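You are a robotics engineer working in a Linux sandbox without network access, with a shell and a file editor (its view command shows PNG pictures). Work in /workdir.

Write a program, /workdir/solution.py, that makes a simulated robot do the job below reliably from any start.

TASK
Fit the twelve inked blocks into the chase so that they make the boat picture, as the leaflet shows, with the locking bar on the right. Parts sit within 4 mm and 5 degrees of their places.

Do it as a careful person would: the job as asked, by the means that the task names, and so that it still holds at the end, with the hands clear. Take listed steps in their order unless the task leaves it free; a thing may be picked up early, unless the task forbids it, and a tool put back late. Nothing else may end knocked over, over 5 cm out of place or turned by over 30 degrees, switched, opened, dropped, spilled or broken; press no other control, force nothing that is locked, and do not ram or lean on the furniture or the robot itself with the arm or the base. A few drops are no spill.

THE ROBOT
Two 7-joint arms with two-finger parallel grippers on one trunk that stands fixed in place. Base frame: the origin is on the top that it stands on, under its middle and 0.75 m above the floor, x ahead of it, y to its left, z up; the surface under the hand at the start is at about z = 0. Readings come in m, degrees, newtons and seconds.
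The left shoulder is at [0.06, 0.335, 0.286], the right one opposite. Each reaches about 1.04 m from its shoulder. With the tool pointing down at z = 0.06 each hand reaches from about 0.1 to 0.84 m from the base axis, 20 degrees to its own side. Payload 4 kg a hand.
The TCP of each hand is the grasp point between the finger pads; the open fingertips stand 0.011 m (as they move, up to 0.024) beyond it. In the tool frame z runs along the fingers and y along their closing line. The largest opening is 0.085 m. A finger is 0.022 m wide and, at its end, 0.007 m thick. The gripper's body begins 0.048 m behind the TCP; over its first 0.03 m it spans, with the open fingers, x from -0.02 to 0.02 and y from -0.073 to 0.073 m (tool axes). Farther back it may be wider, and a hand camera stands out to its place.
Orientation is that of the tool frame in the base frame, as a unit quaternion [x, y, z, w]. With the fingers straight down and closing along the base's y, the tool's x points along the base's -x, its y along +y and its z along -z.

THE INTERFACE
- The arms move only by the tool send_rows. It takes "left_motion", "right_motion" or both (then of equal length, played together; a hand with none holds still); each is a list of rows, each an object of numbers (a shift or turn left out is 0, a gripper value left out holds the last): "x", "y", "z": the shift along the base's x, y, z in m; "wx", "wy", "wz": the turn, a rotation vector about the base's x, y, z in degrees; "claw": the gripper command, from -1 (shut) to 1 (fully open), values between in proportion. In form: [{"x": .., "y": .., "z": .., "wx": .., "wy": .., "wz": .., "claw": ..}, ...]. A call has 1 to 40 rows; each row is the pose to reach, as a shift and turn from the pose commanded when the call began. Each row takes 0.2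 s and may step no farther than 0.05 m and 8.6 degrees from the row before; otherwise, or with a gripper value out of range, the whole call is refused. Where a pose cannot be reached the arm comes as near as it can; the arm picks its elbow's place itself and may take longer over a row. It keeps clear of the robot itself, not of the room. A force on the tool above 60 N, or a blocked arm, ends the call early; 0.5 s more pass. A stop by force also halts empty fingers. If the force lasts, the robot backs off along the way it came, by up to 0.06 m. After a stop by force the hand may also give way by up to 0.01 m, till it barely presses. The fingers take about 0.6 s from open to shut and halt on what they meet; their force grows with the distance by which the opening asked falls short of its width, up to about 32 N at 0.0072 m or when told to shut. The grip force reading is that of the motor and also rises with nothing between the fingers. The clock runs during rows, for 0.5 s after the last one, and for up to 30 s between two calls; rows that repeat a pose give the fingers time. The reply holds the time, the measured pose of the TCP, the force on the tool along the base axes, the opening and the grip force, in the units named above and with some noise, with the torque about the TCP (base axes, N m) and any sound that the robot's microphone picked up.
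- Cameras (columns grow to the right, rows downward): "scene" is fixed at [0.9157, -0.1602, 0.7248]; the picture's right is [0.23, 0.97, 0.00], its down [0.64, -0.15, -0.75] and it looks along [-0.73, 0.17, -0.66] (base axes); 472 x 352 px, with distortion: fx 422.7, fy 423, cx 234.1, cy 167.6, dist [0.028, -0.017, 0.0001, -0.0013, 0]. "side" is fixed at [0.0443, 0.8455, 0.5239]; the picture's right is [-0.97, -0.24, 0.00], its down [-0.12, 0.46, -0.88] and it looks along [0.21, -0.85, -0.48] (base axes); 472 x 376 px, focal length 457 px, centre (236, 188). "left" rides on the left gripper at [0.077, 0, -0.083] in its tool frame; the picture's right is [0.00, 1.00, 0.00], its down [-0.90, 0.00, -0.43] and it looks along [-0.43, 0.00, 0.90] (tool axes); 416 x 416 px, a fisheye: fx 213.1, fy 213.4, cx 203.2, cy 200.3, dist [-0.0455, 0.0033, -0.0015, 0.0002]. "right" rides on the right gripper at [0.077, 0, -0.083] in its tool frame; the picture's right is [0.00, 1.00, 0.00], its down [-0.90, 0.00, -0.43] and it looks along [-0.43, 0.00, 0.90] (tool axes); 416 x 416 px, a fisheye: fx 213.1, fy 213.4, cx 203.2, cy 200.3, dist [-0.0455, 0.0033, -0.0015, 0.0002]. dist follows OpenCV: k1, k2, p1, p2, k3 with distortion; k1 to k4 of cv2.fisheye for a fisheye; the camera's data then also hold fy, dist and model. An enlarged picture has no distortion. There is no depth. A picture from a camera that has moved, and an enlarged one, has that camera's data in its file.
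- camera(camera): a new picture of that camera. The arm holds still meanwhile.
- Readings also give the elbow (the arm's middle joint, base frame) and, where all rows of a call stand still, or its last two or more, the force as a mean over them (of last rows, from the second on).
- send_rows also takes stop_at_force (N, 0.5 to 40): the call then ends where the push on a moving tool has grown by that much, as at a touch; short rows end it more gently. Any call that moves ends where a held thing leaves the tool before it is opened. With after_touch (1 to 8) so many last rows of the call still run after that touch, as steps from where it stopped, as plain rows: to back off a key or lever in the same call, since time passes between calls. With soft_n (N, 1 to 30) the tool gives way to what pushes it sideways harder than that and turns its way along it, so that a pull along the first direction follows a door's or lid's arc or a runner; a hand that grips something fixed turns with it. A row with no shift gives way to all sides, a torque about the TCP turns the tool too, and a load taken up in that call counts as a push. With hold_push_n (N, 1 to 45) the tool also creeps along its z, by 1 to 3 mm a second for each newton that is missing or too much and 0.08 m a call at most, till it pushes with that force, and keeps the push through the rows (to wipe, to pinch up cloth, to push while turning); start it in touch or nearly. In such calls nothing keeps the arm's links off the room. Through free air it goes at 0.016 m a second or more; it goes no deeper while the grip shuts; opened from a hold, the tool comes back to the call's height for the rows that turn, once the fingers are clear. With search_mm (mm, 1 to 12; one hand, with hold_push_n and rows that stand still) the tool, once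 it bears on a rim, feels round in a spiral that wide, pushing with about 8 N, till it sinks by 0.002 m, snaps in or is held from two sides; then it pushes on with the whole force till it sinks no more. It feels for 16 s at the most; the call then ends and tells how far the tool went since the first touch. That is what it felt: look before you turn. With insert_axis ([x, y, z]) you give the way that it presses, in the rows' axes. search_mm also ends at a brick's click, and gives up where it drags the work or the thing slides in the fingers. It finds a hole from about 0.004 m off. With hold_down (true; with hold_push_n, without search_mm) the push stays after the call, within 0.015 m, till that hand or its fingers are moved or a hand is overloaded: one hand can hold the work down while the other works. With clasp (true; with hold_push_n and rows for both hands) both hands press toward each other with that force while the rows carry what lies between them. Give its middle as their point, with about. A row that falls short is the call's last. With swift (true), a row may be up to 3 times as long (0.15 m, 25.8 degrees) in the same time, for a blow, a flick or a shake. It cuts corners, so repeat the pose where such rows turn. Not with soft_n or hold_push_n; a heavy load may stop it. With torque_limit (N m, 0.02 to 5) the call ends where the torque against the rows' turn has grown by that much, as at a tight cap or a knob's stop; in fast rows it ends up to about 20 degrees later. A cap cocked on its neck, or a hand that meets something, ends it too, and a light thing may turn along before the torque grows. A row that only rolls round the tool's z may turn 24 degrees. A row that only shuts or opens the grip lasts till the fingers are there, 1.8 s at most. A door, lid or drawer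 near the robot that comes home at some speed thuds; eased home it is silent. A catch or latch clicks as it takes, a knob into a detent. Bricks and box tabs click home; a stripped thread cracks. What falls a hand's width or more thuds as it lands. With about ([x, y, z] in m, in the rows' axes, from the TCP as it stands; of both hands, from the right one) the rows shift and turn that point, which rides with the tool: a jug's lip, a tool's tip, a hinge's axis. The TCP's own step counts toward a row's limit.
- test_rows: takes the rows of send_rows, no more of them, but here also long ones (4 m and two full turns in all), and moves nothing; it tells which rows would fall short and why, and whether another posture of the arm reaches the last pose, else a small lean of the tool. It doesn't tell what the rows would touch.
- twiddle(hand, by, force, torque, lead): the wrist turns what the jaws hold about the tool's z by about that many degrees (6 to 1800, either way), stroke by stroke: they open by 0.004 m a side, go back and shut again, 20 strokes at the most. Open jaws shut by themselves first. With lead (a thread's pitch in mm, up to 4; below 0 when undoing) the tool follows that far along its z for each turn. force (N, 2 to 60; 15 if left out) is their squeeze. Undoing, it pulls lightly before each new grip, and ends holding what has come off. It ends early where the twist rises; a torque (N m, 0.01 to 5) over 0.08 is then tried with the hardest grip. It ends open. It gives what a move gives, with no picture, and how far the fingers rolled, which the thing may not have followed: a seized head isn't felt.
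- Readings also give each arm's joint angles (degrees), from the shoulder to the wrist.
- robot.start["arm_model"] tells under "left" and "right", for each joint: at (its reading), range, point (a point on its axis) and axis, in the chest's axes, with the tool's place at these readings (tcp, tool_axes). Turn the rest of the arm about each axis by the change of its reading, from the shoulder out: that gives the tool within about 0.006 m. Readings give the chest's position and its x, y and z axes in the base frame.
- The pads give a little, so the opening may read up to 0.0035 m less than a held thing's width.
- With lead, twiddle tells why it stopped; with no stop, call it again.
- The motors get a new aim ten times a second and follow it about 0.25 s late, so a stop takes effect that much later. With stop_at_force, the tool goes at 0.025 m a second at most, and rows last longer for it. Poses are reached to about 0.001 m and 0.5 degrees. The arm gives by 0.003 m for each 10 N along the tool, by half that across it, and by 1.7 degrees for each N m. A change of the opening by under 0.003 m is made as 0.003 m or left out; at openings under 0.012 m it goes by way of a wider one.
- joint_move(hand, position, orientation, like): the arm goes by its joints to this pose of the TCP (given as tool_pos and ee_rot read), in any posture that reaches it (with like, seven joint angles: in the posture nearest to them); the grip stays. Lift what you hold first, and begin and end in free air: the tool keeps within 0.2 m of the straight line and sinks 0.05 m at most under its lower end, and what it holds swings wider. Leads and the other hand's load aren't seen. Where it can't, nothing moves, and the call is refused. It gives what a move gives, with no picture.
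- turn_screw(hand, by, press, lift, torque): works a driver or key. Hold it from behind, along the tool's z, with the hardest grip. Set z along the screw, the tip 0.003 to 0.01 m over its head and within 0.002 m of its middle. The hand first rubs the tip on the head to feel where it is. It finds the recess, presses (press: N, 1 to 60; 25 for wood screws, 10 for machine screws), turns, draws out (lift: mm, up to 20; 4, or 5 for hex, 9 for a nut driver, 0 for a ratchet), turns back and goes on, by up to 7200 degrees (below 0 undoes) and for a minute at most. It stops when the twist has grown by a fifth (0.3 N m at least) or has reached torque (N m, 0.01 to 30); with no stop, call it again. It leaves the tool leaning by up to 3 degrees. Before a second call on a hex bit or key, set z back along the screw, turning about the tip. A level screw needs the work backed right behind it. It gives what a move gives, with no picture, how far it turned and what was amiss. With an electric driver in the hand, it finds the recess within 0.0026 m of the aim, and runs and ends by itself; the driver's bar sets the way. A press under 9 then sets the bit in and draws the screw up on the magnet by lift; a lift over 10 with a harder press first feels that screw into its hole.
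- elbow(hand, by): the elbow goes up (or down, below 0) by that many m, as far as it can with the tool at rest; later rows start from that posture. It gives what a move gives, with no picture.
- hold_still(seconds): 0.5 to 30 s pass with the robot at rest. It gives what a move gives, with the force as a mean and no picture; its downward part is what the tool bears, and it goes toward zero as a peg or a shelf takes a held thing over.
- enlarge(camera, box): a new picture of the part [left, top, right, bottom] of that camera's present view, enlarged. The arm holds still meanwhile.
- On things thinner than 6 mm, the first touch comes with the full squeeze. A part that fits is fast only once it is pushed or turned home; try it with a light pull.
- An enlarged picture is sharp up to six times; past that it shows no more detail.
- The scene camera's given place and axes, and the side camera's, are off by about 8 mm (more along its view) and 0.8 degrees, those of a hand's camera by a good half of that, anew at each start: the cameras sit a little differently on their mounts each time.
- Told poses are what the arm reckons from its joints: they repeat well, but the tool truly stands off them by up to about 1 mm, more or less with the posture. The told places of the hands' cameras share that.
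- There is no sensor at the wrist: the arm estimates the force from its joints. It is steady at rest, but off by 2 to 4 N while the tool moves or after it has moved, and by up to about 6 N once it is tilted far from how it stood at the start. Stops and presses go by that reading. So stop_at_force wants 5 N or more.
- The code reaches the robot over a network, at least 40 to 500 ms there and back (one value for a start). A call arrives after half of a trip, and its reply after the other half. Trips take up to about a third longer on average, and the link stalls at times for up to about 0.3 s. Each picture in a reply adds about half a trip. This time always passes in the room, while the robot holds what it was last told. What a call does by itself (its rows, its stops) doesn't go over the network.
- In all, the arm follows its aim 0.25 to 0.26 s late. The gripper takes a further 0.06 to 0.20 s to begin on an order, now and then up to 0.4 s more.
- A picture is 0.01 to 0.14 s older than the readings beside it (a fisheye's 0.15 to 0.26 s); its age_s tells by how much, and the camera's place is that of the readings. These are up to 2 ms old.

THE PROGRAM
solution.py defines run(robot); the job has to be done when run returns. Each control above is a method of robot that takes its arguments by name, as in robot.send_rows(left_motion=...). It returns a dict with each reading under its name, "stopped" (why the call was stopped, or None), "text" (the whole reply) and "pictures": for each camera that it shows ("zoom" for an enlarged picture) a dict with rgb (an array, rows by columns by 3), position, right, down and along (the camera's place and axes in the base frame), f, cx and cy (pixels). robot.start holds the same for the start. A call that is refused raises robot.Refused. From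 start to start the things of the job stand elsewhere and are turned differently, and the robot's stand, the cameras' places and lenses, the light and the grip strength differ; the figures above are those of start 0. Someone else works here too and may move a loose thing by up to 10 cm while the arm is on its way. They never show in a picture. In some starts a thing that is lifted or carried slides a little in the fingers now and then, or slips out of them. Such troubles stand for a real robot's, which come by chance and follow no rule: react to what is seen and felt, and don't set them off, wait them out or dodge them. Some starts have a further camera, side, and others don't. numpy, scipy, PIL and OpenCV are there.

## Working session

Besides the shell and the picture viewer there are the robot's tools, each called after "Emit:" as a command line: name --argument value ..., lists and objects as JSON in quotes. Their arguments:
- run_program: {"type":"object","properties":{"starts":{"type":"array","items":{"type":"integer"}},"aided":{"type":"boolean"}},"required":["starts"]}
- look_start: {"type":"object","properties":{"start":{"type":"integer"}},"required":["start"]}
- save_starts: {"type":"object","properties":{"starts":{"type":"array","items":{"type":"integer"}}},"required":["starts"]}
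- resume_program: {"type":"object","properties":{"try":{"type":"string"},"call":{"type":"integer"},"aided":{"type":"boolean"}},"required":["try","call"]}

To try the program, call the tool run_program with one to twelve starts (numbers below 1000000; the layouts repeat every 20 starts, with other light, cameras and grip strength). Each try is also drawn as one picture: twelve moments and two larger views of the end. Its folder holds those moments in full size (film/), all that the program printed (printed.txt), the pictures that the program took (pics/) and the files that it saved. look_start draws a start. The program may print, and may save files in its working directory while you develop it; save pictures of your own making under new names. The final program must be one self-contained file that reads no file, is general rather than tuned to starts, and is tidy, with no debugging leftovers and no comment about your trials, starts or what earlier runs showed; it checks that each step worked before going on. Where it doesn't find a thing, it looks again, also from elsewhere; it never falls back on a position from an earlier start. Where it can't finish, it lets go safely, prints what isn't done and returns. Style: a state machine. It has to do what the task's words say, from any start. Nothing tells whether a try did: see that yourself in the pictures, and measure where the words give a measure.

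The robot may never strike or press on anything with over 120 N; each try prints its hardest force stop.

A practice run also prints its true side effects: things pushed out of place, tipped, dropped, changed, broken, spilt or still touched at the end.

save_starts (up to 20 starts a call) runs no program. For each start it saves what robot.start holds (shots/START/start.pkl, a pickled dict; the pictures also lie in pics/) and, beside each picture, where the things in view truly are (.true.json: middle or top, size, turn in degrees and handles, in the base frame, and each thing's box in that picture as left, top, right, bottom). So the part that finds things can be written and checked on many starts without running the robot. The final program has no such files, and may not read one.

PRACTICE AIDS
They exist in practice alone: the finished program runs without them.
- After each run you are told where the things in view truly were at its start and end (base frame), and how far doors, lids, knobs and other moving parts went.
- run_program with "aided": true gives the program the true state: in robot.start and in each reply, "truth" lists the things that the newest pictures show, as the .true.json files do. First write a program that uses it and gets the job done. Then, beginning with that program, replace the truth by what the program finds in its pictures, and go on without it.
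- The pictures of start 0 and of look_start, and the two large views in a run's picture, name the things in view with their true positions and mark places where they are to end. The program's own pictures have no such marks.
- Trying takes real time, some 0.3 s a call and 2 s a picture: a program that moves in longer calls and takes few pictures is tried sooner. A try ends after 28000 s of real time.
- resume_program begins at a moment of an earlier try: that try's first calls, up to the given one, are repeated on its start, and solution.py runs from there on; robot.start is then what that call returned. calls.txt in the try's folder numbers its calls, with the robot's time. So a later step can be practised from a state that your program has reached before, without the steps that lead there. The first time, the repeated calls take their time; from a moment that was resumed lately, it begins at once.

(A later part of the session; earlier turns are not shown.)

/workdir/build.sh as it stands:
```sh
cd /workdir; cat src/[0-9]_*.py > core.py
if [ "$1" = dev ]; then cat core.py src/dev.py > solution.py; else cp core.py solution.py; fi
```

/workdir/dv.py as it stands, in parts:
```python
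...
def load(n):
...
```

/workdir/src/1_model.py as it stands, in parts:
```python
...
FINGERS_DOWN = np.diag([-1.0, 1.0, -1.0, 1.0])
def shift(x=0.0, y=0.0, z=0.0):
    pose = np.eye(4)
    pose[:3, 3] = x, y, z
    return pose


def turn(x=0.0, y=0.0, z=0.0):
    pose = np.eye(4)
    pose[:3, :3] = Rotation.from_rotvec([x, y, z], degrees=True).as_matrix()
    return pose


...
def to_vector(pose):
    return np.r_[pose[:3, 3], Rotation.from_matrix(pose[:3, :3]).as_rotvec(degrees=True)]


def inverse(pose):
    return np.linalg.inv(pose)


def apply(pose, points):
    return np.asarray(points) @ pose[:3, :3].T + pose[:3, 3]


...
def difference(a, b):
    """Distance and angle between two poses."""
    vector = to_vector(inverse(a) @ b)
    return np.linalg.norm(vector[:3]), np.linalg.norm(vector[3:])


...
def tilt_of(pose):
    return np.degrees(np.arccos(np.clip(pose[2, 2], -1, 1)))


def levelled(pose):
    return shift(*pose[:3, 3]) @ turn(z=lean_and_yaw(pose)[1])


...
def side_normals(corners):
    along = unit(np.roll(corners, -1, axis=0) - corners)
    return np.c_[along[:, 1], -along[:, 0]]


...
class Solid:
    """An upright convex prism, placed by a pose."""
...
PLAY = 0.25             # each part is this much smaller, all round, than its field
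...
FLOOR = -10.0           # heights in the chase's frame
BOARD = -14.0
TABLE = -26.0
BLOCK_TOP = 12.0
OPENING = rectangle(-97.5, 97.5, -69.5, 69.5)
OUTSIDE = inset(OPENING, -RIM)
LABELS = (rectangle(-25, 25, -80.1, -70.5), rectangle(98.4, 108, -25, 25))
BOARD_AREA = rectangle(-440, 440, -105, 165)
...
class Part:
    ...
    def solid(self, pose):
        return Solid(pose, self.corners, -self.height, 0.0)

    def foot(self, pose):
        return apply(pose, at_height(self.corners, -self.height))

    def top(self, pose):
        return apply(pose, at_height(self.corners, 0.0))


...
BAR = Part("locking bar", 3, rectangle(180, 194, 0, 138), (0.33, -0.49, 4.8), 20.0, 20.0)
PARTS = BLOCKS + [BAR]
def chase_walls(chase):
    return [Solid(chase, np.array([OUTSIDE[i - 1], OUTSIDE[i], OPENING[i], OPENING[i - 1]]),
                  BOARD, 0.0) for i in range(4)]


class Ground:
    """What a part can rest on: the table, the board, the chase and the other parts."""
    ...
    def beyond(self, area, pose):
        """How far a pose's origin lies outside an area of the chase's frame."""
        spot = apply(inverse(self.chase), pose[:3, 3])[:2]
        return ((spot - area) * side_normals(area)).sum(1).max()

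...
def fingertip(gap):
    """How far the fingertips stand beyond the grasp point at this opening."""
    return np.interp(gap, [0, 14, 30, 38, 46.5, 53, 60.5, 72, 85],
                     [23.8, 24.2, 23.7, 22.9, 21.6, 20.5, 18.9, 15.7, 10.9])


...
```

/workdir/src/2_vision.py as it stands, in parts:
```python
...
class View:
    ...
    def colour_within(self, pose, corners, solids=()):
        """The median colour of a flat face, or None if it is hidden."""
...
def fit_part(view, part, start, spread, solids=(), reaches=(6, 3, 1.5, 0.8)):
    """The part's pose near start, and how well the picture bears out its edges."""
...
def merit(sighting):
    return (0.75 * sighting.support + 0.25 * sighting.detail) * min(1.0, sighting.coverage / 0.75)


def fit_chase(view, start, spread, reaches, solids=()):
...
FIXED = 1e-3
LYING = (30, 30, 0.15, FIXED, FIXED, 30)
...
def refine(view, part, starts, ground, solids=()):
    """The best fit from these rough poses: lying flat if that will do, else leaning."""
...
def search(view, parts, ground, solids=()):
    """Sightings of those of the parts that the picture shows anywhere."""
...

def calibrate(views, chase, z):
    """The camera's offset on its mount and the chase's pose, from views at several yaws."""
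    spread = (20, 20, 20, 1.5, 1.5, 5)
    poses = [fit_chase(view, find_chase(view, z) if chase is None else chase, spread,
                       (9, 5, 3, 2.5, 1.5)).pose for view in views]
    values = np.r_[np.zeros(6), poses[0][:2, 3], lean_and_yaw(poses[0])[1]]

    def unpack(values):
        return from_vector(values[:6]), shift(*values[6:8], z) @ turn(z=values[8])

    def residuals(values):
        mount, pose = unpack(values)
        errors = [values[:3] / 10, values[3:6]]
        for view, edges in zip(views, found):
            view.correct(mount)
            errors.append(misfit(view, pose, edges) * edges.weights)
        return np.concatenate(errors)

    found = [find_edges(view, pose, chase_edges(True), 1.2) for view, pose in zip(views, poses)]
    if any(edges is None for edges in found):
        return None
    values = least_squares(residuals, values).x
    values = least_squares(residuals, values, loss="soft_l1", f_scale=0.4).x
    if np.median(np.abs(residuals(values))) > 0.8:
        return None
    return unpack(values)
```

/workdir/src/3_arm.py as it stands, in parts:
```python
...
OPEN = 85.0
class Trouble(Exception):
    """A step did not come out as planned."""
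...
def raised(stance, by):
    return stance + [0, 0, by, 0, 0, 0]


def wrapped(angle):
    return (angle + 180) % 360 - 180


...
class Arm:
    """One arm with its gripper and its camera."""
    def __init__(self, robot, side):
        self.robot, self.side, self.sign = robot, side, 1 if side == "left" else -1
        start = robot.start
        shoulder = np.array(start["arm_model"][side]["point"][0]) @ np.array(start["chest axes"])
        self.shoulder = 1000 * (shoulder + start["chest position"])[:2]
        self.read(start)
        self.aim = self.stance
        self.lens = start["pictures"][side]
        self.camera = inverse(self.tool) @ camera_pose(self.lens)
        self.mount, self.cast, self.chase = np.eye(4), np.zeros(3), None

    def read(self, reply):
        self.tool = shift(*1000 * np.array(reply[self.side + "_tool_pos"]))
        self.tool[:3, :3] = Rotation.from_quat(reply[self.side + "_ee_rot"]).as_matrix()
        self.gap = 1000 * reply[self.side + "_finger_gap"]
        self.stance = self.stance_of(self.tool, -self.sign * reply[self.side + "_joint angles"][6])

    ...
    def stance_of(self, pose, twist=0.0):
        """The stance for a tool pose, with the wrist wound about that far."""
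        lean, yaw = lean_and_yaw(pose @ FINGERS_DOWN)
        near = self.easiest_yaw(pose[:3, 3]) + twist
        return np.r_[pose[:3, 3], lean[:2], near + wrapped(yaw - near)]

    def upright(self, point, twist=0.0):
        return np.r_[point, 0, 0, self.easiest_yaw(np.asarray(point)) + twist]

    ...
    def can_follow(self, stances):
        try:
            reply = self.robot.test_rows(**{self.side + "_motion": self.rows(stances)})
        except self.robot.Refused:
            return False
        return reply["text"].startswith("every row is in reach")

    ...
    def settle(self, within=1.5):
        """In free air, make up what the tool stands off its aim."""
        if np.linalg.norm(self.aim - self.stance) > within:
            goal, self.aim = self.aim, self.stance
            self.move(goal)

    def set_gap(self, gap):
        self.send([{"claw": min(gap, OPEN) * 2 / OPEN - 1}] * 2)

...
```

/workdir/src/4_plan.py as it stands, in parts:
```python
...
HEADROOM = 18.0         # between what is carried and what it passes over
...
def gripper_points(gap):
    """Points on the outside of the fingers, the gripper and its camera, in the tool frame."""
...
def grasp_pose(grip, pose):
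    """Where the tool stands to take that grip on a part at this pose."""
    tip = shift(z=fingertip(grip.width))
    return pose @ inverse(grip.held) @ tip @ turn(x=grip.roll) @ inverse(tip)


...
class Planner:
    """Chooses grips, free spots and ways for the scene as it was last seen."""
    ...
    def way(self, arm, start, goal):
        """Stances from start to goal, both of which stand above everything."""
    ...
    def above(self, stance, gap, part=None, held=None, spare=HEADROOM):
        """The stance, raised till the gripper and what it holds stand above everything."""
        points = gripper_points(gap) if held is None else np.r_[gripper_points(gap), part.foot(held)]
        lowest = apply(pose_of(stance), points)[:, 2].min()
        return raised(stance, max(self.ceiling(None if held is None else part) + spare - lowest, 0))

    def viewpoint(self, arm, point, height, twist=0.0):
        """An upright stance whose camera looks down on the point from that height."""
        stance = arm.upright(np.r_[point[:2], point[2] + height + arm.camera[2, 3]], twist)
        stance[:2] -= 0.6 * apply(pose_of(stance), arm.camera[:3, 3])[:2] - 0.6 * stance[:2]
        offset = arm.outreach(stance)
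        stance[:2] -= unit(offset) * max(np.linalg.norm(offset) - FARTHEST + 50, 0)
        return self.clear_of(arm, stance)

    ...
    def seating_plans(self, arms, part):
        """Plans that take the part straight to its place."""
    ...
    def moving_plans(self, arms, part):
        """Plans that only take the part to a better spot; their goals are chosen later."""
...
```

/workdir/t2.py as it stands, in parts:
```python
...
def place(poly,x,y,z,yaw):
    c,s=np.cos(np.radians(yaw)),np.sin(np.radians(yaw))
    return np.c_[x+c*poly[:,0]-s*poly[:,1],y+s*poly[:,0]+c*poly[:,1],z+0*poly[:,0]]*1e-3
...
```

```bash
cd /workdir && cat >> src/4_plan.py <<'E'
def entry_offset(part, outlines):
    """The small shift from the part's place that leaves it most room among these outlines."""
    corners = part.top(part.place)[:, :2]
    offsets = np.array(list(product(np.arange(-2, 9.1, 0.25), repeat=2)))
    room = np.full(len(offsets), 4.0)
    for outline in outlines:
        axes = np.r_[side_normals(corners), -side_normals(outline)]
        apart = (outline @ axes.T).min(0) - (corners @ axes.T).max(0) - offsets @ axes.T
        room = np.minimum(room, apart.max(1))
    return offsets[np.argmax(room - 0.05 * np.linalg.norm(offsets, axis=1))]


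E
cat > src/5_job.py <<'E'
# --------------------------------------------------------------------------- the job

TRIES = 9               # for each part
SURE = 0.85             # the merit of a sighting that needs no second look
TOUCH = 9.0             # newtons
OVER_RIM = 2.5 - FLOOR  # a part that is lifted so far from its seat passes over the rim


class State(Enum):
    FIND_CHASE = auto()
    CALIBRATE = auto()
    SURVEY = auto()
    CHOOSE = auto()
    LOCATE = auto()
    PLAN = auto()
    APPROACH = auto()
    GRASP = auto()
    SET_DOWN = auto()
    CARRY = auto()
    SEAT = auto()
    CHECK = auto()
    NUDGE = auto()
    REVIEW = auto()
    RECOVER = auto()
    FINISH = auto()
    DONE = auto()


class Job:
    """The state machine: each state is the method of that name and returns the next one."""

    def __init__(self, robot):
        self.arms = [Arm(robot, "right"), Arm(robot, "left")]
        self.arm = self.arms[0]
        self.poses, self.merits, self.seated = {}, {}, set()
        self.tries = Counter()
        self.part = self.plan = self.held = None
        self.complete = False

    def run(self):
        state = State.FIND_CHASE
        while state is not State.DONE:
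            try:
                state = getattr(self, state.name.lower())()
            except Trouble as trouble:
                print(f"{self.part.name if self.part else 'setting up'}: {trouble}")
                state = State.DONE if state is State.FINISH else State.RECOVER

    # ---- helpers

    @property
    def ground(self):
        return Ground(self.arm.chase, self.poses)

    @property
    def planner(self):
        return Planner(self.ground)

    def spent(self, what, limit):
        self.tries[what] += 1
        return self.tries[what] > limit

    def solids(self, but=None):
        """What may hide a part in the chase from the camera."""
        return chase_walls(self.arm.chase) + [
            part.solid(self.poses[part]) for part in self.seated if part is not but]

    def in_chase(self, pose):
        return self.ground.beyond(OUTSIDE, pose) < 0

    def offset(self, part):
        """How the part stands off its place: shift and turn in the chase's frame."""
        vector = to_vector(inverse(self.arm.chase @ part.place) @ self.poses[part])
        if part is BAR and abs(vector[5]) > 90:
            self.poses[part] = self.poses[part] @ turn(z=180)
            return self.offset(part)
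        return vector

    def in_place(self, part):
        offset = self.offset(part)
        return (np.linalg.norm(offset[:3]) < 3.6 and abs(offset[5]) < 3.5
                and tilt_of(self.poses[part]) < 2)

    def travel(self, goal, gap=None):
        """Rise above everything, then go to a stance that is above everything too."""
        arm, planner = self.arm, self.planner
        start = planner.above(arm.aim, arm.gap, self.part, self.held, HEADROOM - 2)
        arm.move(start, *planner.way(arm, start, goal), gap=gap, pace=45 if self.held is None else 30)
        arm.settle()

    def park(self):
        arm = self.arm
        rest = arm.upright((300, 480 * arm.sign, 300), -60 * arm.sign)
        if arm.chase is None:
            arm.move(rest)
        else:
            self.travel(rest)

    def use(self, arm):
        if arm is not self.arm:
            self.park()
            self.arm = arm

    def scan(self, point, radius, twist=0.0):
        """Look down on a point with the arm on that side, and note the loose parts there."""
        if self.arm.sign * point[1] < -150:
            self.use(next(arm for arm in self.arms if arm is not self.arm))
        self.travel(self.planner.viewpoint(self.arm, point, 90 + 1.25 * radius, twist), OPEN)
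        loose = [part for part in PARTS if part not in self.seated]
        for part, sighting in search(self.arm.look(point, radius), loose, self.ground,
                                     self.solids()).items():
            if merit(sighting) > min(self.merits.get(part, 0), SURE):
                self.note(part, sighting)

    def note(self, part, sighting):
        self.poses[part], self.merits[part] = sighting.pose, merit(sighting)

    def sight(self, part, pose):
        """Look closely at a part that is expected at this pose; whether it is there."""
        view = self.arm.look(pose[:3, 3], part.radius + 25)
        best = refine(view, part, [pose], self.ground, self.solids(part))
        if merit(best) < SURE:
            best = max([best, *search(view, [part], self.ground, self.solids(part)).values()], key=merit)
        if merit(best) > 0.7:
            self.note(part, best)
        return merit(best) > 0.7

    def sight_chase(self, solids):
        """Set the chase's pose right for the arm's present posture."""
        arm = self.arm
        view = arm.look(arm.chase[:3, 3], 125)
        fit = fit_chase(view, arm.chase, (3, 3, FIXED, FIXED, FIXED, 1), (2.9, 1.5, 1), solids)
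        if fit.support < 0.4:
            raise Trouble("the chase is not where it was")
        arm.chase = fit.pose

    def holding(self):
        width = self.plan.grip.width
        return width - (4 if self.plan.seating else 14) < self.arm.gap < width + 6

    def let_go(self):
        self.arm.set_gap(self.arm.gap + 9)
        self.poses[self.part], self.held = self.arm.tool @ self.held, None
        self.arm.move(raised(self.arm.aim, 45), pace=20)

    # ---- getting to know the scene

    def find_chase(self):
        self.arm = self.arms[1]
        self.park()
        self.arm = arm = self.arms[0]
        for y, twist in product((-60, 90, -220), (0, 70)):
            arm.move(arm.upright((320, y, 300), twist), gap=OPEN)
            arm.chase = find_chase(arm.look(np.array([290, y + 70, -TABLE]), 230), -TABLE)
            if arm.chase is not None:
                self.arms[1].chase = arm.chase = levelled(shift(z=-TABLE - arm.chase[2, 3]) @ arm.chase)
                return State.CALIBRATE
        print("the chase was not found")
        return State.FINISH

    def calibrate(self):
        """Feel the height of the chase's floor, then measure how the camera is mounted."""
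        arm = self.arm
        if self.spent(arm, 4):
            return State.FINISH
        spot = apply(arm.chase, [30 * (self.tries[arm] - 1), 0, FLOOR + fingertip(40)])
        floor = arm.upright(spot, -50 * arm.sign)
        self.travel(raised(floor, 60), gap=40)
        arm.move(raised(floor, 12), pace=20)
        if arm.move(raised(floor, -12), pace=3, touch=7) or abs(arm.stance[2] - floor[2]) > 7:
            raise Trouble("the chase's floor was not felt")
        z = arm.stance[2] - fingertip(arm.gap) - FLOOR
        views = []
        for twist, height in ((-95, 210), (0, 260), (95, 210)):
            self.travel(self.planner.viewpoint(arm, arm.chase[:3, 3], height, twist * arm.sign), OPEN)
            views.append(arm.look(arm.chase[:3, 3], 135))
        result = calibrate(views, z)
        if result is None:
            raise Trouble("the chase was not seen clearly")
        arm.mount, arm.chase = result
        arm.cast = views[1].colour_within(arm.chase @ shift(z=FLOOR), OPENING) * [1, 1, 0] + arm.cast
        arm.calibrated = True
        return State.SURVEY

    def survey(self):
        for aside in (130, 350):
            self.scan(apply(self.arm.chase, [-aside * self.arm.sign, 5, 0]), 215)
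        for arm in self.arms:
            if not arm.calibrated:
                self.use(arm)
                return State.CALIBRATE
        return State.CHOOSE

    # ---- one part after the other

    def choose(self):
        self.part = next((part for part in PARTS if part not in self.seated), None)
        if self.part is None:
            return State.REVIEW
        if self.spent(self.part, TRIES):
            return State.FINISH
        return State.PLAN if self.part in self.poses else State.LOCATE

    def locate(self):
        """Search for the part, beginning where it was last seen."""
        part, chase = self.part, self.arm.chase
        last = np.r_[self.poses.pop(part, chase)[:2, 3], chase[2, 3]]
        self.merits.pop(part, None)
        spots = [apply(chase, [x, y, 0]) for x in range(-450, 451, 150) for y in (-80, 80)]
        spots.sort(key=lambda spot: np.linalg.norm(spot - last) + 900 * (spot[1] * self.arm.sign < -150))
        for spot, radius, twist in [(last, 170, 0), (last, 120, 70)] + [(spot, 140, 0) for spot in spots]:
            self.scan(spot, radius, twist * np.sign(self.arm.twist(self.arm.aim)))
            if self.merits.get(part, 0) > SURE:
                break
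        if part not in self.poses:
            print(f"{part.name}: not found")
            return State.FINISH
        return State.CHOOSE

    def plan(self):
        """Choose the arm and the grip: straight to the place if possible, else to a better spot."""
        part, planner = self.part, self.planner
        offset = self.offset(part)
        if self.in_chase(self.poses[part]) and self.in_place(part):
            self.seated.add(part)
            return State.CHOOSE
        if np.linalg.norm(offset[:2]) < 12 and abs(offset[5]) < 20:
            return State.NUDGE
        options = planner.seating_plans(self.arms, part)
        if min((cost for cost, _ in options), default=np.inf) > 6:
            options += planner.moving_plans(self.arms, part)
        options.sort(key=lambda option: option[0] + 0.3 * (option[1].arm is not self.arm))
        for plan in [plan for cost, plan in options if cost < np.inf][:25]:
            arm, held = plan.arm, plan.grip.held
            goal = plan.goal if plan.seating else planner.set_down(arm, part, held, plan.grasp)
            if goal is None:
                continue
            self.use(arm)
            start = planner.above(arm.aim, arm.gap)
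            over, lifted = planner.above(plan.grasp, plan.opening), planner.above(plan.grasp, 0, part, held)
            if arm.can_follow([start, *planner.way(arm, start, over), plan.grasp, lifted,
                               *planner.way(arm, lifted, planner.above(goal, 0, part, held)), goal]):
                self.chosen = plan._replace(goal=goal)
                return State.APPROACH
        print(f"{part.name}: no grip found")
        return State.LOCATE

    def approach(self):
        """Stand over the part and see that it still lies as it did."""
        part, plan, expected = self.part, self.chosen, self.poses[self.part]
        self.travel(self.planner.above(plan.grasp, plan.opening), plan.opening)
        if not self.sight(part, expected):
            print(f"{part.name}: not where it was")
            return State.LOCATE
        if part is BAR and difference(expected, self.poses[part])[1] > 90:
            self.poses[part] = self.poses[part] @ turn(z=180)
        grasp = self.arm.stance_of(grasp_pose(plan.grip, self.poses[part]), self.arm.twist(plan.grasp))
        distance, angle = difference(expected, self.poses[part])
        if distance > 10 or angle > 7 or self.planner.room(grasp, plan.opening, part) < 1:
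            return State.CHOOSE
        self.chosen = plan._replace(grasp=grasp)
        return State.GRASP

    def grasp(self):
        arm, part, plan = self.arm, self.part, self.chosen
        arm.move(raised(plan.grasp, 15), pace=10)
        if not arm.move(plan.grasp, pace=5, touch=TOUCH) or arm.stance[2] - plan.grasp[2] > 2.5:
            raise Trouble("the fingers came down on something")
        arm.set_gap(0)
        if not self.holding():
            raise Trouble("the fingers did not shut on it")
        tip = inverse(arm.tool) @ grasp_pose(plan.grip, self.poses[part])
        self.held = shift(tip[0, 3], 0, tip[2, 3]) @ plan.grip.held
        arm.move(self.planner.above(arm.aim, arm.gap, part, self.held), pace=12)
        if not self.holding():
            raise Trouble("it slipped out of the fingers")
        return State.CARRY if plan.seating else State.SET_DOWN

    def set_down(self):
        """Put the held part on a free spot of the board."""
        arm, part, plan = self.arm, self.part, self.chosen
        goal = self.planner.set_down(arm, part, self.held, arm.aim) if plan.seating else plan.goal
        if goal is None:
            raise Trouble("there is no free spot for it")
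        self.travel(self.planner.above(goal, arm.gap, part, self.held))
        if not self.holding():
            raise Trouble("it slipped out of the fingers")
        arm.move(raised(goal, -1), pace=5, touch=TOUCH)
        self.let_go()
        return State.CHOOSE

    def carry(self):
        """Bring the part over its place and measure how it hangs in the fingers."""
        arm, part = self.arm, self.part
        self.travel(self.planner.above(self.chosen.goal, arm.gap, part, self.held))
        if not self.holding():
            raise Trouble("it slipped out of the fingers")
        expected = arm.tool @ self.held
        fit = fit_held(arm.look(expected[:3, 3], part.radius + 15), part, expected)
        if merit(fit) < 0.65:
            print(f"{part.name}: not seen clearly in the fingers")
            return State.SET_DOWN
        self.held = inverse(arm.tool) @ fit.pose
        self.poses[part] = fit.pose
        if not 1.5 < self.depth() < (7 if part is BAR else 10) or tilt_of(fit.pose) > 15:
            print(f"{part.name}: hangs badly in the fingers")
            return State.SET_DOWN
        self.sight_chase([other.solid(self.poses[other]) for other in self.seated | {part}])
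        return State.SEAT

    def depth(self):
        """How far the fingertips reach below the held part's top."""
        return -apply(inverse(self.held), gripper_points(self.arm.gap))[:, 2].min()

    def seat(self):
        """Lower the part beside its neighbours, push it against them and let go."""
        arm, part = self.arm, self.part

        def at(x, y, lift, pitch=0.0):
            pose = arm.chase @ shift(x, y, lift) @ part.place @ turn(x=pitch)
            return arm.stance_of(pose @ inverse(self.held), arm.twist(arm.aim))

        def lower(stance):
            if not arm.move(stance, pace=4, touch=TOUCH) or arm.stance[2] - stance[2] > 2.5:
                raise Trouble("it came down on something")

        outlines = [other.top(inverse(arm.chase) @ self.poses[other])[:, :2] for other in self.seated]
        x, y = entry_offset(part, outlines + ([] if part is BAR else list(WALLS[[0, 1, 2]])))
        front = -2.25 - 2 * PLAY * (part.row % 3)
        low = self.depth() + 1.5 + BLOCK_TOP - part.place[2, 3] if part.row else 0.7
        arm.move(at(x, y, 28), pace=10)
        lower(at(x, y, max(OVER_RIM, low)))
        if part is BAR:
            arm.move(at(-2, y, OVER_RIM), at(-2, 4, OVER_RIM), pace=3)
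            lower(at(-2, 4, low + 3, 3))
            arm.move(at(-2, front, low + 3, 3), pace=3)
            lower(at(-2, front, low - 0.5))
        else:
            if part.row:
                y = front
                arm.move(at(x, y, max(OVER_RIM, low)), pace=3)
            lower(at(x, y, low))
            arm.move(at(x, front, low), at(-0.5, front, low), pace=3)
        self.let_go()
        self.poses[part] = arm.chase @ part.place
        return State.CHECK

    def check(self):
        part = self.part
        if not self.sight(part, self.poses[part]):
            return State.LOCATE
        if self.in_place(part):
            self.seated.add(part)
        else:
            print(f"{part.name}: not yet in its place")
        return State.CHOOSE

    def nudge(self):
        """Drag a part that lies nearly right into its place, with the fingertips on its top."""
        part = self.part
        pose, gap = self.poses[part], 0.0 if part is BAR else 10.0
        held = min((inverse(turn(z=yaw) @ FINGERS_DOWN @ shift(z=-fingertip(gap)))
                    for yaw in (0, 180)), key=lambda held: abs(self.arm.twist(
                        self.arm.stance_of(levelled(pose) @ inverse(held)))))
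        arm = self.arm
        start = arm.stance_of(levelled(pose) @ inverse(held))
        self.travel(raised(start, 25), gap)
        if arm.move(raised(start, -6), pace=2, touch=6):
            raise Trouble("its top was not felt")
        goal = arm.stance_of(arm.chase @ shift(-0.5, -1.5) @ part.place @ inverse(held), arm.twist(start))
        goal[2] = arm.stance[2] - 2
        arm.move(goal, pace=2)
        arm.move(raised(goal, 45), pace=15)
        arm.set_gap(OPEN)
        self.poses[part] = arm.chase @ part.place
        return State.CHECK

    # ---- the end

    def review(self):
        """Measure all the parts in the chase once more."""
        arm = self.arm
        self.travel(self.planner.viewpoint(arm, arm.chase[:3, 3], 230), OPEN)
        self.sight_chase([part.solid(self.poses[part]) for part in self.seated])
        views = [arm.look(apply(arm.chase, [x, 0, BLOCK_TOP]), 85) for x in (-35, 35)]
        wrong = set()
        for part in PARTS:
            fit = max((fit_part(view, part, self.poses[part], LYING, self.solids(part), (3, 1.5, 0.8))
                       for view in views), key=merit)
            if merit(fit) > 0.6:
                self.note(part, fit)
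            if not (merit(fit) > 0.6 or self.sight(part, self.poses[part])) or not self.in_place(part):
                wrong.add(part)
        self.seated -= wrong
        self.complete = not wrong
        return State.FINISH if self.complete else State.CHOOSE

    def recover(self):
        """Get the hand free and clear after a step went wrong, then look again."""
        arm = self.arm
        if self.spent(State.RECOVER, 40):
            return State.FINISH
        if self.held is not None and self.holding():
            if self.spent((self.part, self.tries[self.part]), 1):
                self.release()
            else:
                arm.move(self.planner.above(arm.aim, arm.gap, self.part, self.held), pace=12)
                return State.SET_DOWN
        self.release()
        if arm.chase is None:
            return State.FIND_CHASE
        if not all(each.calibrated for each in self.arms):
            return State.SURVEY if arm.calibrated else State.CALIBRATE
        return State.LOCATE if self.part else State.CHOOSE

    def release(self):
        """Lower whatever is held till it rests, open the fingers and rise."""
        arm = self.arm
        if self.held is not None:
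            if self.holding():
                lowest = self.part.foot(arm.tool @ self.held)[:, 2].min()
                arm.move(raised(arm.aim, self.ground.table - lowest), pace=5, touch=TOUCH)
            self.let_go()
        elif arm.chase is not None:
            if self.chosen and arm.gap < self.chosen.opening:
                arm.set_gap(self.chosen.opening)
            arm.move(self.planner.above(arm.aim, arm.gap), pace=15)

    def finish(self):
        missing = [part.name for part in PARTS if part not in self.seated]
        print("All parts are in the chase." if self.complete else
              "Not done: " + (", ".join(missing) or "the last check"))
        self.release()
        self.park()
        return State.DONE


def run(robot):
    Job(robot).run()
E
python - <<'E'
import re
s=open('/workdir/src/5_job.py').read()
s=s.replace("self.part = self.plan = self.held = None","self.part = self.chosen = self.held = None")
s=s.replace("""        width = self.plan.grip.width
        return width - (4 if self.plan.seating else 14)""","""        width = self.chosen.grip.width
        return width - (4 if self.chosen.seating else 14)""")
s=s.replace("list(WALLS[[0, 1, 2]])","WALLS[:3]")
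open('/workdir/src/5_job.py','w').write(s)
s=open('/workdir/src/3_arm.py').read()
s=s.replace("        self.mount, self.cast, self.chase = np.eye(4), np.zeros(3), None\n","        self.mount, self.cast, self.chase, self.calibrated = np.eye(4), np.zeros(3), None, False\n")
open('/workdir/src/3_arm.py','w').write(s)
m=open('/workdir/src/1_model.py').read()
m=m.replace("""    return [Solid(chase, np.array([OUTSIDE[i - 1], OUTSIDE[i], OPENING[i], OPENING[i - 1]]),
                  BOARD, 0.0) for i in range(4)]""","""    return [Solid(chase, wall, BOARD, 0.0) for wall in WALLS]""")
m=m.replace("LABELS = (","WALLS = [np.array([OUTSIDE[i - 1], OUTSIDE[i], OPENING[i], OPENING[i - 1]])\n         for i in range(4)]     # left, front, right, back\nLABELS = (")
open('/workdir/src/1_model.py','w').write(m)
v=open('/workdir/src/2_vision.py').read()
v=v.replace('''def calibrate(views, chase, z):''','''def fit_held(view, part, expected):
    """The pose of a part between the fingers, where it may have slid or swung."""
    across = part is not BAR
    spread = (6, 1, 4, 1.5, 15, 1.5) if across else (1, 6, 2, 4, 1.5, 1.5)
    fits = [fit_part(view, part, expected, spread)]
    if merit(fits[0]) < 0.85:
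        for slide, drop, swing in product((0, 7, -7), (0, -4), (0, 18, -18)):
            change = shift(slide, 0, drop) @ turn(y=swing) if across else shift(0, slide, drop) @ turn(x=swing)
            fits.append(fit_part(view, part, expected @ change, spread))
    return max(fits, key=merit)


def calibrate(views, z):''')
v=v.replace('''    spread = (20, 20, 20, 1.5, 1.5, 5)
    poses = [fit_chase(view, find_chase(view, z) if chase is None else chase, spread,
                       (9, 5, 3, 2.5, 1.5)).pose for view in views]
''','''    poses = [find_chase(view, z) for view in views]
    if any(pose is None for pose in poses):
        return None
''')
open('/workdir/src/2_vision.py','w').write(v)
E
cat > src/dev.py <<'E'


# ======================= development recorder (not part of the final program)
import pickle, time, traceback
np.set_printoptions(suppress=True, linewidth=200, precision=1)
LOG, TRUTH, CLOCK = [], {}, [0.0]
def tname(p): return p.name if p is BAR else p.name + ' block'
def terr(p, pose):
    t = TRUTH.get(tname(p))
    if t is None: return ''
    mid = apply(pose, np.r_[(p.corners.min(0) + p.corners.max(0)) / 2, -p.height / 2])
    dy = wrapped(np.degrees(np.arctan2(pose[1, 0], pose[0, 0])) - t['yaw'])
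    if p is BAR: dy = (dy + 90) % 180 - 90
    return 'err %s' % np.r_[mid - np.array(t['centre']) * 1e3, dy, tilt_of(pose) - t['tilt']]
class Spy:
    def __init__(s, r):
        s.r, s.start, s.Refused = r, r.start, r.Refused
        for t in r.start.get('truth', []): TRUTH[t['name']] = t
    def __getattr__(s, name):
        def call(**kw):
            try: o = getattr(s.r, name)(**kw)
            except s.r.Refused as e:
                print('      REFUSED', name, e); raise
            for t in o.get('truth', []): TRUTH[t['name']] = t
            CLOCK[0] = o.get('t', CLOCK[0])
            if name == 'test_rows' and not o['text'].startswith('every'): print('      TEST', o['text'][:150].replace('\n', ' '))
            if o.get('stopped'): print('      STOP', o['stopped'][:150])
            for line in o['text'].split('\n'):
                if 'sound' in line or 'hear' in line or 'short' in line and name != 'test_rows': print('      TEXT', line[:150])
            return o
        return call
def run(robot):
    job = Job(Spy(robot)); t0 = time.time(); cur = ['']
    look = Arm.look
    def spylook(arm, point, radius):
        v = look(arm, point, radius)
        LOG.append(dict(state=cur[0], part=job.part and job.part.name, side=arm.side, rgb=np.uint8(v.rgb), f=v.focal, c=v.centre, told=v.told,
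                        tool=v.tool, gap=arm.gap, mount=arm.mount, cast=arm.cast, chase=arm.chase, truth=dict(TRUTH), held=job.held, t=CLOCK[0],
                        poses={p.name: x for p, x in job.poses.items()}, seated=[p.name for p in job.seated], point=point, radius=radius))
        return v
    Arm.look = spylook
    move = Arm.move
    def spymove(arm, *st, **kw):
        r = move(arm, *st, **kw)
        if cur[0] in ('grasp', 'seat', 'nudge', 'set_down'): print('        lag', arm.stance - arm.aim, 'gap %.1f' % arm.gap)
        return r
    Arm.move = spymove
    def wrap(name):
        f = getattr(job, name)
        def g():
            cur[0] = name; n = f(); p = job.part; a = job.arm; x = ''
            if name == 'calibrate' and a.calibrated: x = f'mount {to_vector(a.mount)} chase {to_vector(a.chase)}'
            if name == 'survey': x = ' '.join(f'{q.name}:{m:.2f}' for q, m in job.merits.items())
            if name == 'plan' and n is State.APPROACH:
                c = job.chosen; x = f'seating {c.seating} grasp {c.grasp} tw {a.twist(c.grasp):.0f} goal tw {a.twist(c.goal):.0f} roll {c.grip.roll} w {c.grip.width:.1f}'
            if name in ('approach', 'check', 'locate') and p in job.poses: x = f'merit {job.merits.get(p, 0):.2f} tilt {tilt_of(job.poses[p]):.0f} {terr(p, job.poses[p])}'
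            if name == 'check' and p in job.poses: x += f' OFF {job.offset(p)}'
            if name == 'carry' and job.held is not None: x = f'depth {job.depth():.1f} vs plan {to_vector(inverse(job.chosen.grip.held) @ job.held)} {terr(p, job.poses[p])} chase {to_vector(a.chase)[[0,1,5]]}'
            if name == 'review': x = ''.join(f'\n     {q.name} {job.merits[q]:.2f} {job.offset(q)}' for q in PARTS)
            if name != 'choose': print(f'{CLOCK[0]:5.0f} #{len(LOG)} {a.side[0]} {name} [{p and p.name}] -> {n.name} {x}')
            return n
        setattr(job, name, g)
    for s in State:
        if s is not State.DONE: wrap(s.name.lower())
    try: job.run()
    except Exception: traceback.print_exc(); print(traceback.format_exc())
    print('real', round(time.time() - t0))
    pickle.dump(LOG, open('log.pkl', 'wb'))
E
sh build.sh dev && python -c "import solution" && python - <<'E'
# offline planner check on all layouts
import json,glob,pickle,time
from core import *
np.set_printoptions(suppress=True,linewidth=200,precision=0)
class R: pass
for n in range(20):
    r=R(); r.start=pickle.load(open(f'shots/{n}/start.pkl','rb'))
    T={}
    for f in glob.glob(f'shots/{n}/pics/*.true.json'):
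        d=json.load(open(f))
        for t in (d if isinstance(d,list) else d['things']): T[t['name']]=t
    arms=[Arm(r,'right'),Arm(r,'left')]
    chase=shift(*np.array(T['printing chase']['centre'][:2])*1e3,26)@turn(z=-90)
    for a in arms: a.chase=chase
    poses={}
    for p in PARTS:
        t=T.get(p.name if p is BAR else p.name+' block')
        if t is None: continue
        poses[p]=shift(*np.array(t['centre'])*1e3)@turn(y=-t['tilt'])@turn(z=t['yaw'])@shift(*-(p.corners.min(0)+p.corners.max(0))/2,p.height/2)
    pl=Planner(Ground(chase,poses)); out=[]
    for p in list(poses):
        t0=time.time(); o=pl.seating_plans(arms,p); c=min([c for c,_ in o],default=np.inf)
        if c>6:
            o+=pl.moving_plans(arms,p); o.sort(key=lambda x:x[0])
            if not o: out.append(f'{p.name} NONE {poses[p][:3,3]}'); continue
            b=o[0][1]; g=b.goal if b.seating else pl.set_down(b.arm,p,b.grip.held,b.grasp)
            out.append(f"{p.name}{poses[p][:2,3]}t{tilt_of(poses[p]):.0f} c{o[0][0]:.0f} {b.arm.side[0]}{'S' if b.seating else 'M'} lean{b.grasp[3:5]} r{b.grip.roll} ->{g if g is None else g[:2]}")
        del poses[p]
    print(n,' | '.join(out))
E
```

```text
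0 headland[ 148. -170.]t13 c10 lM lean[  0. -13.] r0 ->[ 228. -220.] | cloud[215. 331.]t0 c8 rS lean[0. 0.] r0 ->[321. 100.] | gull[ 189. -342.]t0 c9 lS lean[0. 0.] r0 ->[321.  -8.]Traceback (most recent call last):
  File "<stdin>", line 13, in <module>
KeyError: 'printing chase'
```

```bash
cd /workdir && cat > t7.py <<'E'
import json,glob,pickle,time
from core import *
np.set_printoptions(suppress=True,linewidth=200,precision=0)
class R: pass
for n in range(20):
    r=R(); r.start=pickle.load(open(f'shots/{n}/start.pkl','rb'))
    T={}
    for f in glob.glob(f'shots/{n}/pics/*.true.json'):
        d=json.load(open(f))
        for t in (d if isinstance(d,list) else d['things']): T[t['name']]=t
    arms=[Arm(r,'right'),Arm(r,'left')]
    c=np.array(T['printing chase']['centre'][:2])*1e3 if 'printing chase' in T else np.array(T['woodcut board']['centre'][:2])*1e3-[30,0]
    chase=shift(*c,26)@turn(z=-90)
    for a in arms: a.chase=chase
    poses={}
    for p in PARTS:
        t=T.get(p.name if p is BAR else p.name+' block')
        if t is None: continue
        poses[p]=shift(*np.array(t['centre'])*1e3)@turn(y=-t['tilt'])@turn(z=t['yaw'])@shift(*-(p.corners.min(0)+p.corners.max(0))/2,p.height/2)
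    pl=Planner(Ground(chase,poses)); out=[str(c),str(len(poses))]
    for p in list(poses):
        t0=time.time(); o=pl.seating_plans(arms,p); c=min([c for c,_ in o],default=np.inf)
        if c>6:
            o+=pl.moving_plans(arms,p); o.sort(key=lambda x:x[0])
            if not o: out.append(f'{p.name} NONE {poses[p][:3,3]}'); continue
            b=o[0][1]; g=b.goal if b.seating else pl.set_down(b.arm,p,b.grip.held,b.grasp)
            out.append(f"{p.name}{poses[p][:2,3]}t{tilt_of(poses[p]):.0f} c{o[0][0]:.0f} {b.arm.side[0]}{'S' if b.seating else 'M'} lean{b.grasp[3:5]} r{b.grip.roll} ->{g if g is None else g[:2]}")
        del poses[p]
    print(n,' | '.join(out))
E
python t7.py
```

```text
0 [275.  20.] | 13 | headland[ 148. -170.]t13 c10 lM lean[  0. -13.] r0 ->[ 228. -220.] | cloud[215. 331.]t0 c8 rS lean[0. 0.] r0 ->[321. 100.] | gull[ 189. -342.]t0 c9 lS lean[0. 0.] r0 ->[321.  -8.]
1 [275.  20.] | 13 | wake[312. 476.]t30 c10 lM lean[ -4. -16.] r0 ->[321. 416.] | cloud[215. 331.]t0 c8 rS lean[0. 0.] r0 ->[321. 100.] | gull[ 193. -316.]t0 c8 lS lean[0. 0.] r0 ->[321.  -8.]
2 [225. -30.] | 13 | wake[251. 329.]t0 c10 lM lean[-15.   3.] r0 ->[331. 324.] | headland[ 104. -207.]t17 c11 lM lean[  0. -17.] r0 ->[328. 270.] | gull[ 156. -431.]t0 c10 rM lean[11. 10.] r0 ->[ 299. -417.]
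3 [275. 120.] | 13 | cloud[215. 431.]t0 c10 lM lean[ 3. 15.] r0 ->[289. 414.]
4 [275. 120.] | 13 | cloud[215. 431.]t0 c10 lM lean[ 3. 15.] r0 ->[289. 414.] | gull[ 142. -269.]t21 c12 lM lean[  0. -21.] r0 ->[227. -90.]
5 [275. -30.] | 13 | dawn sky[ 443. -398.]t27 c11 rM lean[  4. -13.] r0 ->[ 379. -384.]
6 [275. 120.] | 13 | headland[ 138. -100.]t16 c9 rM lean[  0. -16.] r0 ->[ 288. -210.] | cloud[215. 431.]t0 c10 lM lean[ 3. 15.] r0 ->[289. 414.] | gull[ 134. -209.]t16 c11 lM lean[  0. -16.] r0 ->[227. -90.]
7 [275.  20.] | 13 | headland[ 158. -206.]t19 c11 lM lean[  0. -19.] r0 ->[ 228. -220.] | cloud[215. 331.]t0 c8 rS lean[0. 0.] r0 ->[321. 100.] | gull[ 184. -320.]t0 c9 lS lean[0. 0.] r0 ->[321.  -8.]
8 [275. -30.] | 13 | gull[ 173. -346.]t0 c11 rM lean[23.  9.] r0 ->[ 289. -414.]
9 [275.  20.] | 13 | cloud[215. 331.]t0 c8 rS lean[0. 0.] r0 ->[321. 100.] | dawn sky[ 427. -385.]t0 c10 rM lean[ -1. -15.] r0 ->[ 379. -364.] | gull[ 183. -330.]t0 c7 lS lean[0. 0.] r0 ->[321.  -8.]
10 [275.  70.] | 13 | sea[ 341. -292.]t0 c6 lS lean[0. 0.] r0 ->[228. 145.] | cloud[215. 381.]t0 c10 lM lean[ 3. 15.] r0 ->[289. 424.] | dawn sky[ 445. -312.]t20 c11 rM lean[  0. -20.] r0 ->[ 381. -320.] | gull[ 176. -329.]t0 c9 lS lean[0. 0.] r0 ->[321.  42.]
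11 [275. 120.] | 13 | cloud[215. 431.]t0 c10 lM lean[ 3. 15.] r0 ->[289. 414.] | dawn sky[ 445. -253.]t21 c9 rM lean[  0. -21.] r0 ->[ 379. -240.] | gull[ 153. -204.]t16 c10 lM lean[  0. -16.] r0 ->[227. -90.] | sun[438. 229.]t0 c11 lM lean[  2. -15.] r0 ->[374. 299.]
12 [275.  20.] | 13 | cloud[215. 331.]t0 c8 rS lean[0. 0.] r0 ->[321. 100.] | gull[ 161. -268.]t21 c12 lM lean[  0. -21.] r0 ->[ 227. -160.]
13 [275.  20.] | 13 | cloud[215. 331.]t0 c8 rS lean[0. 0.] r0 ->[321. 100.] | gull[ 151. -381.]t20 c12 rM lean[31. -3.] r0 ->[ 319. -360.]
14 [275. 120.] | 13 | headland[ 158. -120.]t19 c9 lM lean[  0. -19.] r0 ->[ 229. -149.] | cloud[215. 431.]t0 c10 lM lean[ 3. 15.] r0 ->[289. 414.]
15 [275.  20.] | 13 | headland[ 159. -203.]t21 c10 lM lean[  0. -21.] r0 ->[378. 290.] | cloud[215. 331.]t0 c8 rS lean[0. 0.] r0 ->[321. 100.] | gull[ 157. -347.]t19 c14 rM lean[ 34. -30.] r0 ->[ 319. -355.]
16 [275. 120.] | 13 | sail[136. 250.]t17 c12 rM lean[  0. -17.] r0 ->[ 352. -178.] | cloud[215. 431.]t0 c10 lM lean[ 3. 15.] r0 ->[289. 414.]
17 [275. -80.] | 13 | wake[320. 373.]t20 c10 lM lean[ 4. -5.] r0 ->[321. 316.] | gull[ 174. -469.]t0 c10 rM lean[14. -5.] r0 ->[ 289. -479.]
18 [275.  20.] | 13 | cloud[215. 331.]t0 c8 rS lean[0. 0.] r0 ->[321. 100.] | gull[ 155. -310.]t23 c14 lM lean[  0. -23.] r0 ->[ 227. -160.]
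19 [275. 120.] | 13 | cloud[215. 431.]t0 c10 lM lean[ 3. 15.] r0 ->[289. 414.] | sun[421. 334.]t0 c10 lM lean[ -3. -15.] r0 ->[379. 324.]
```

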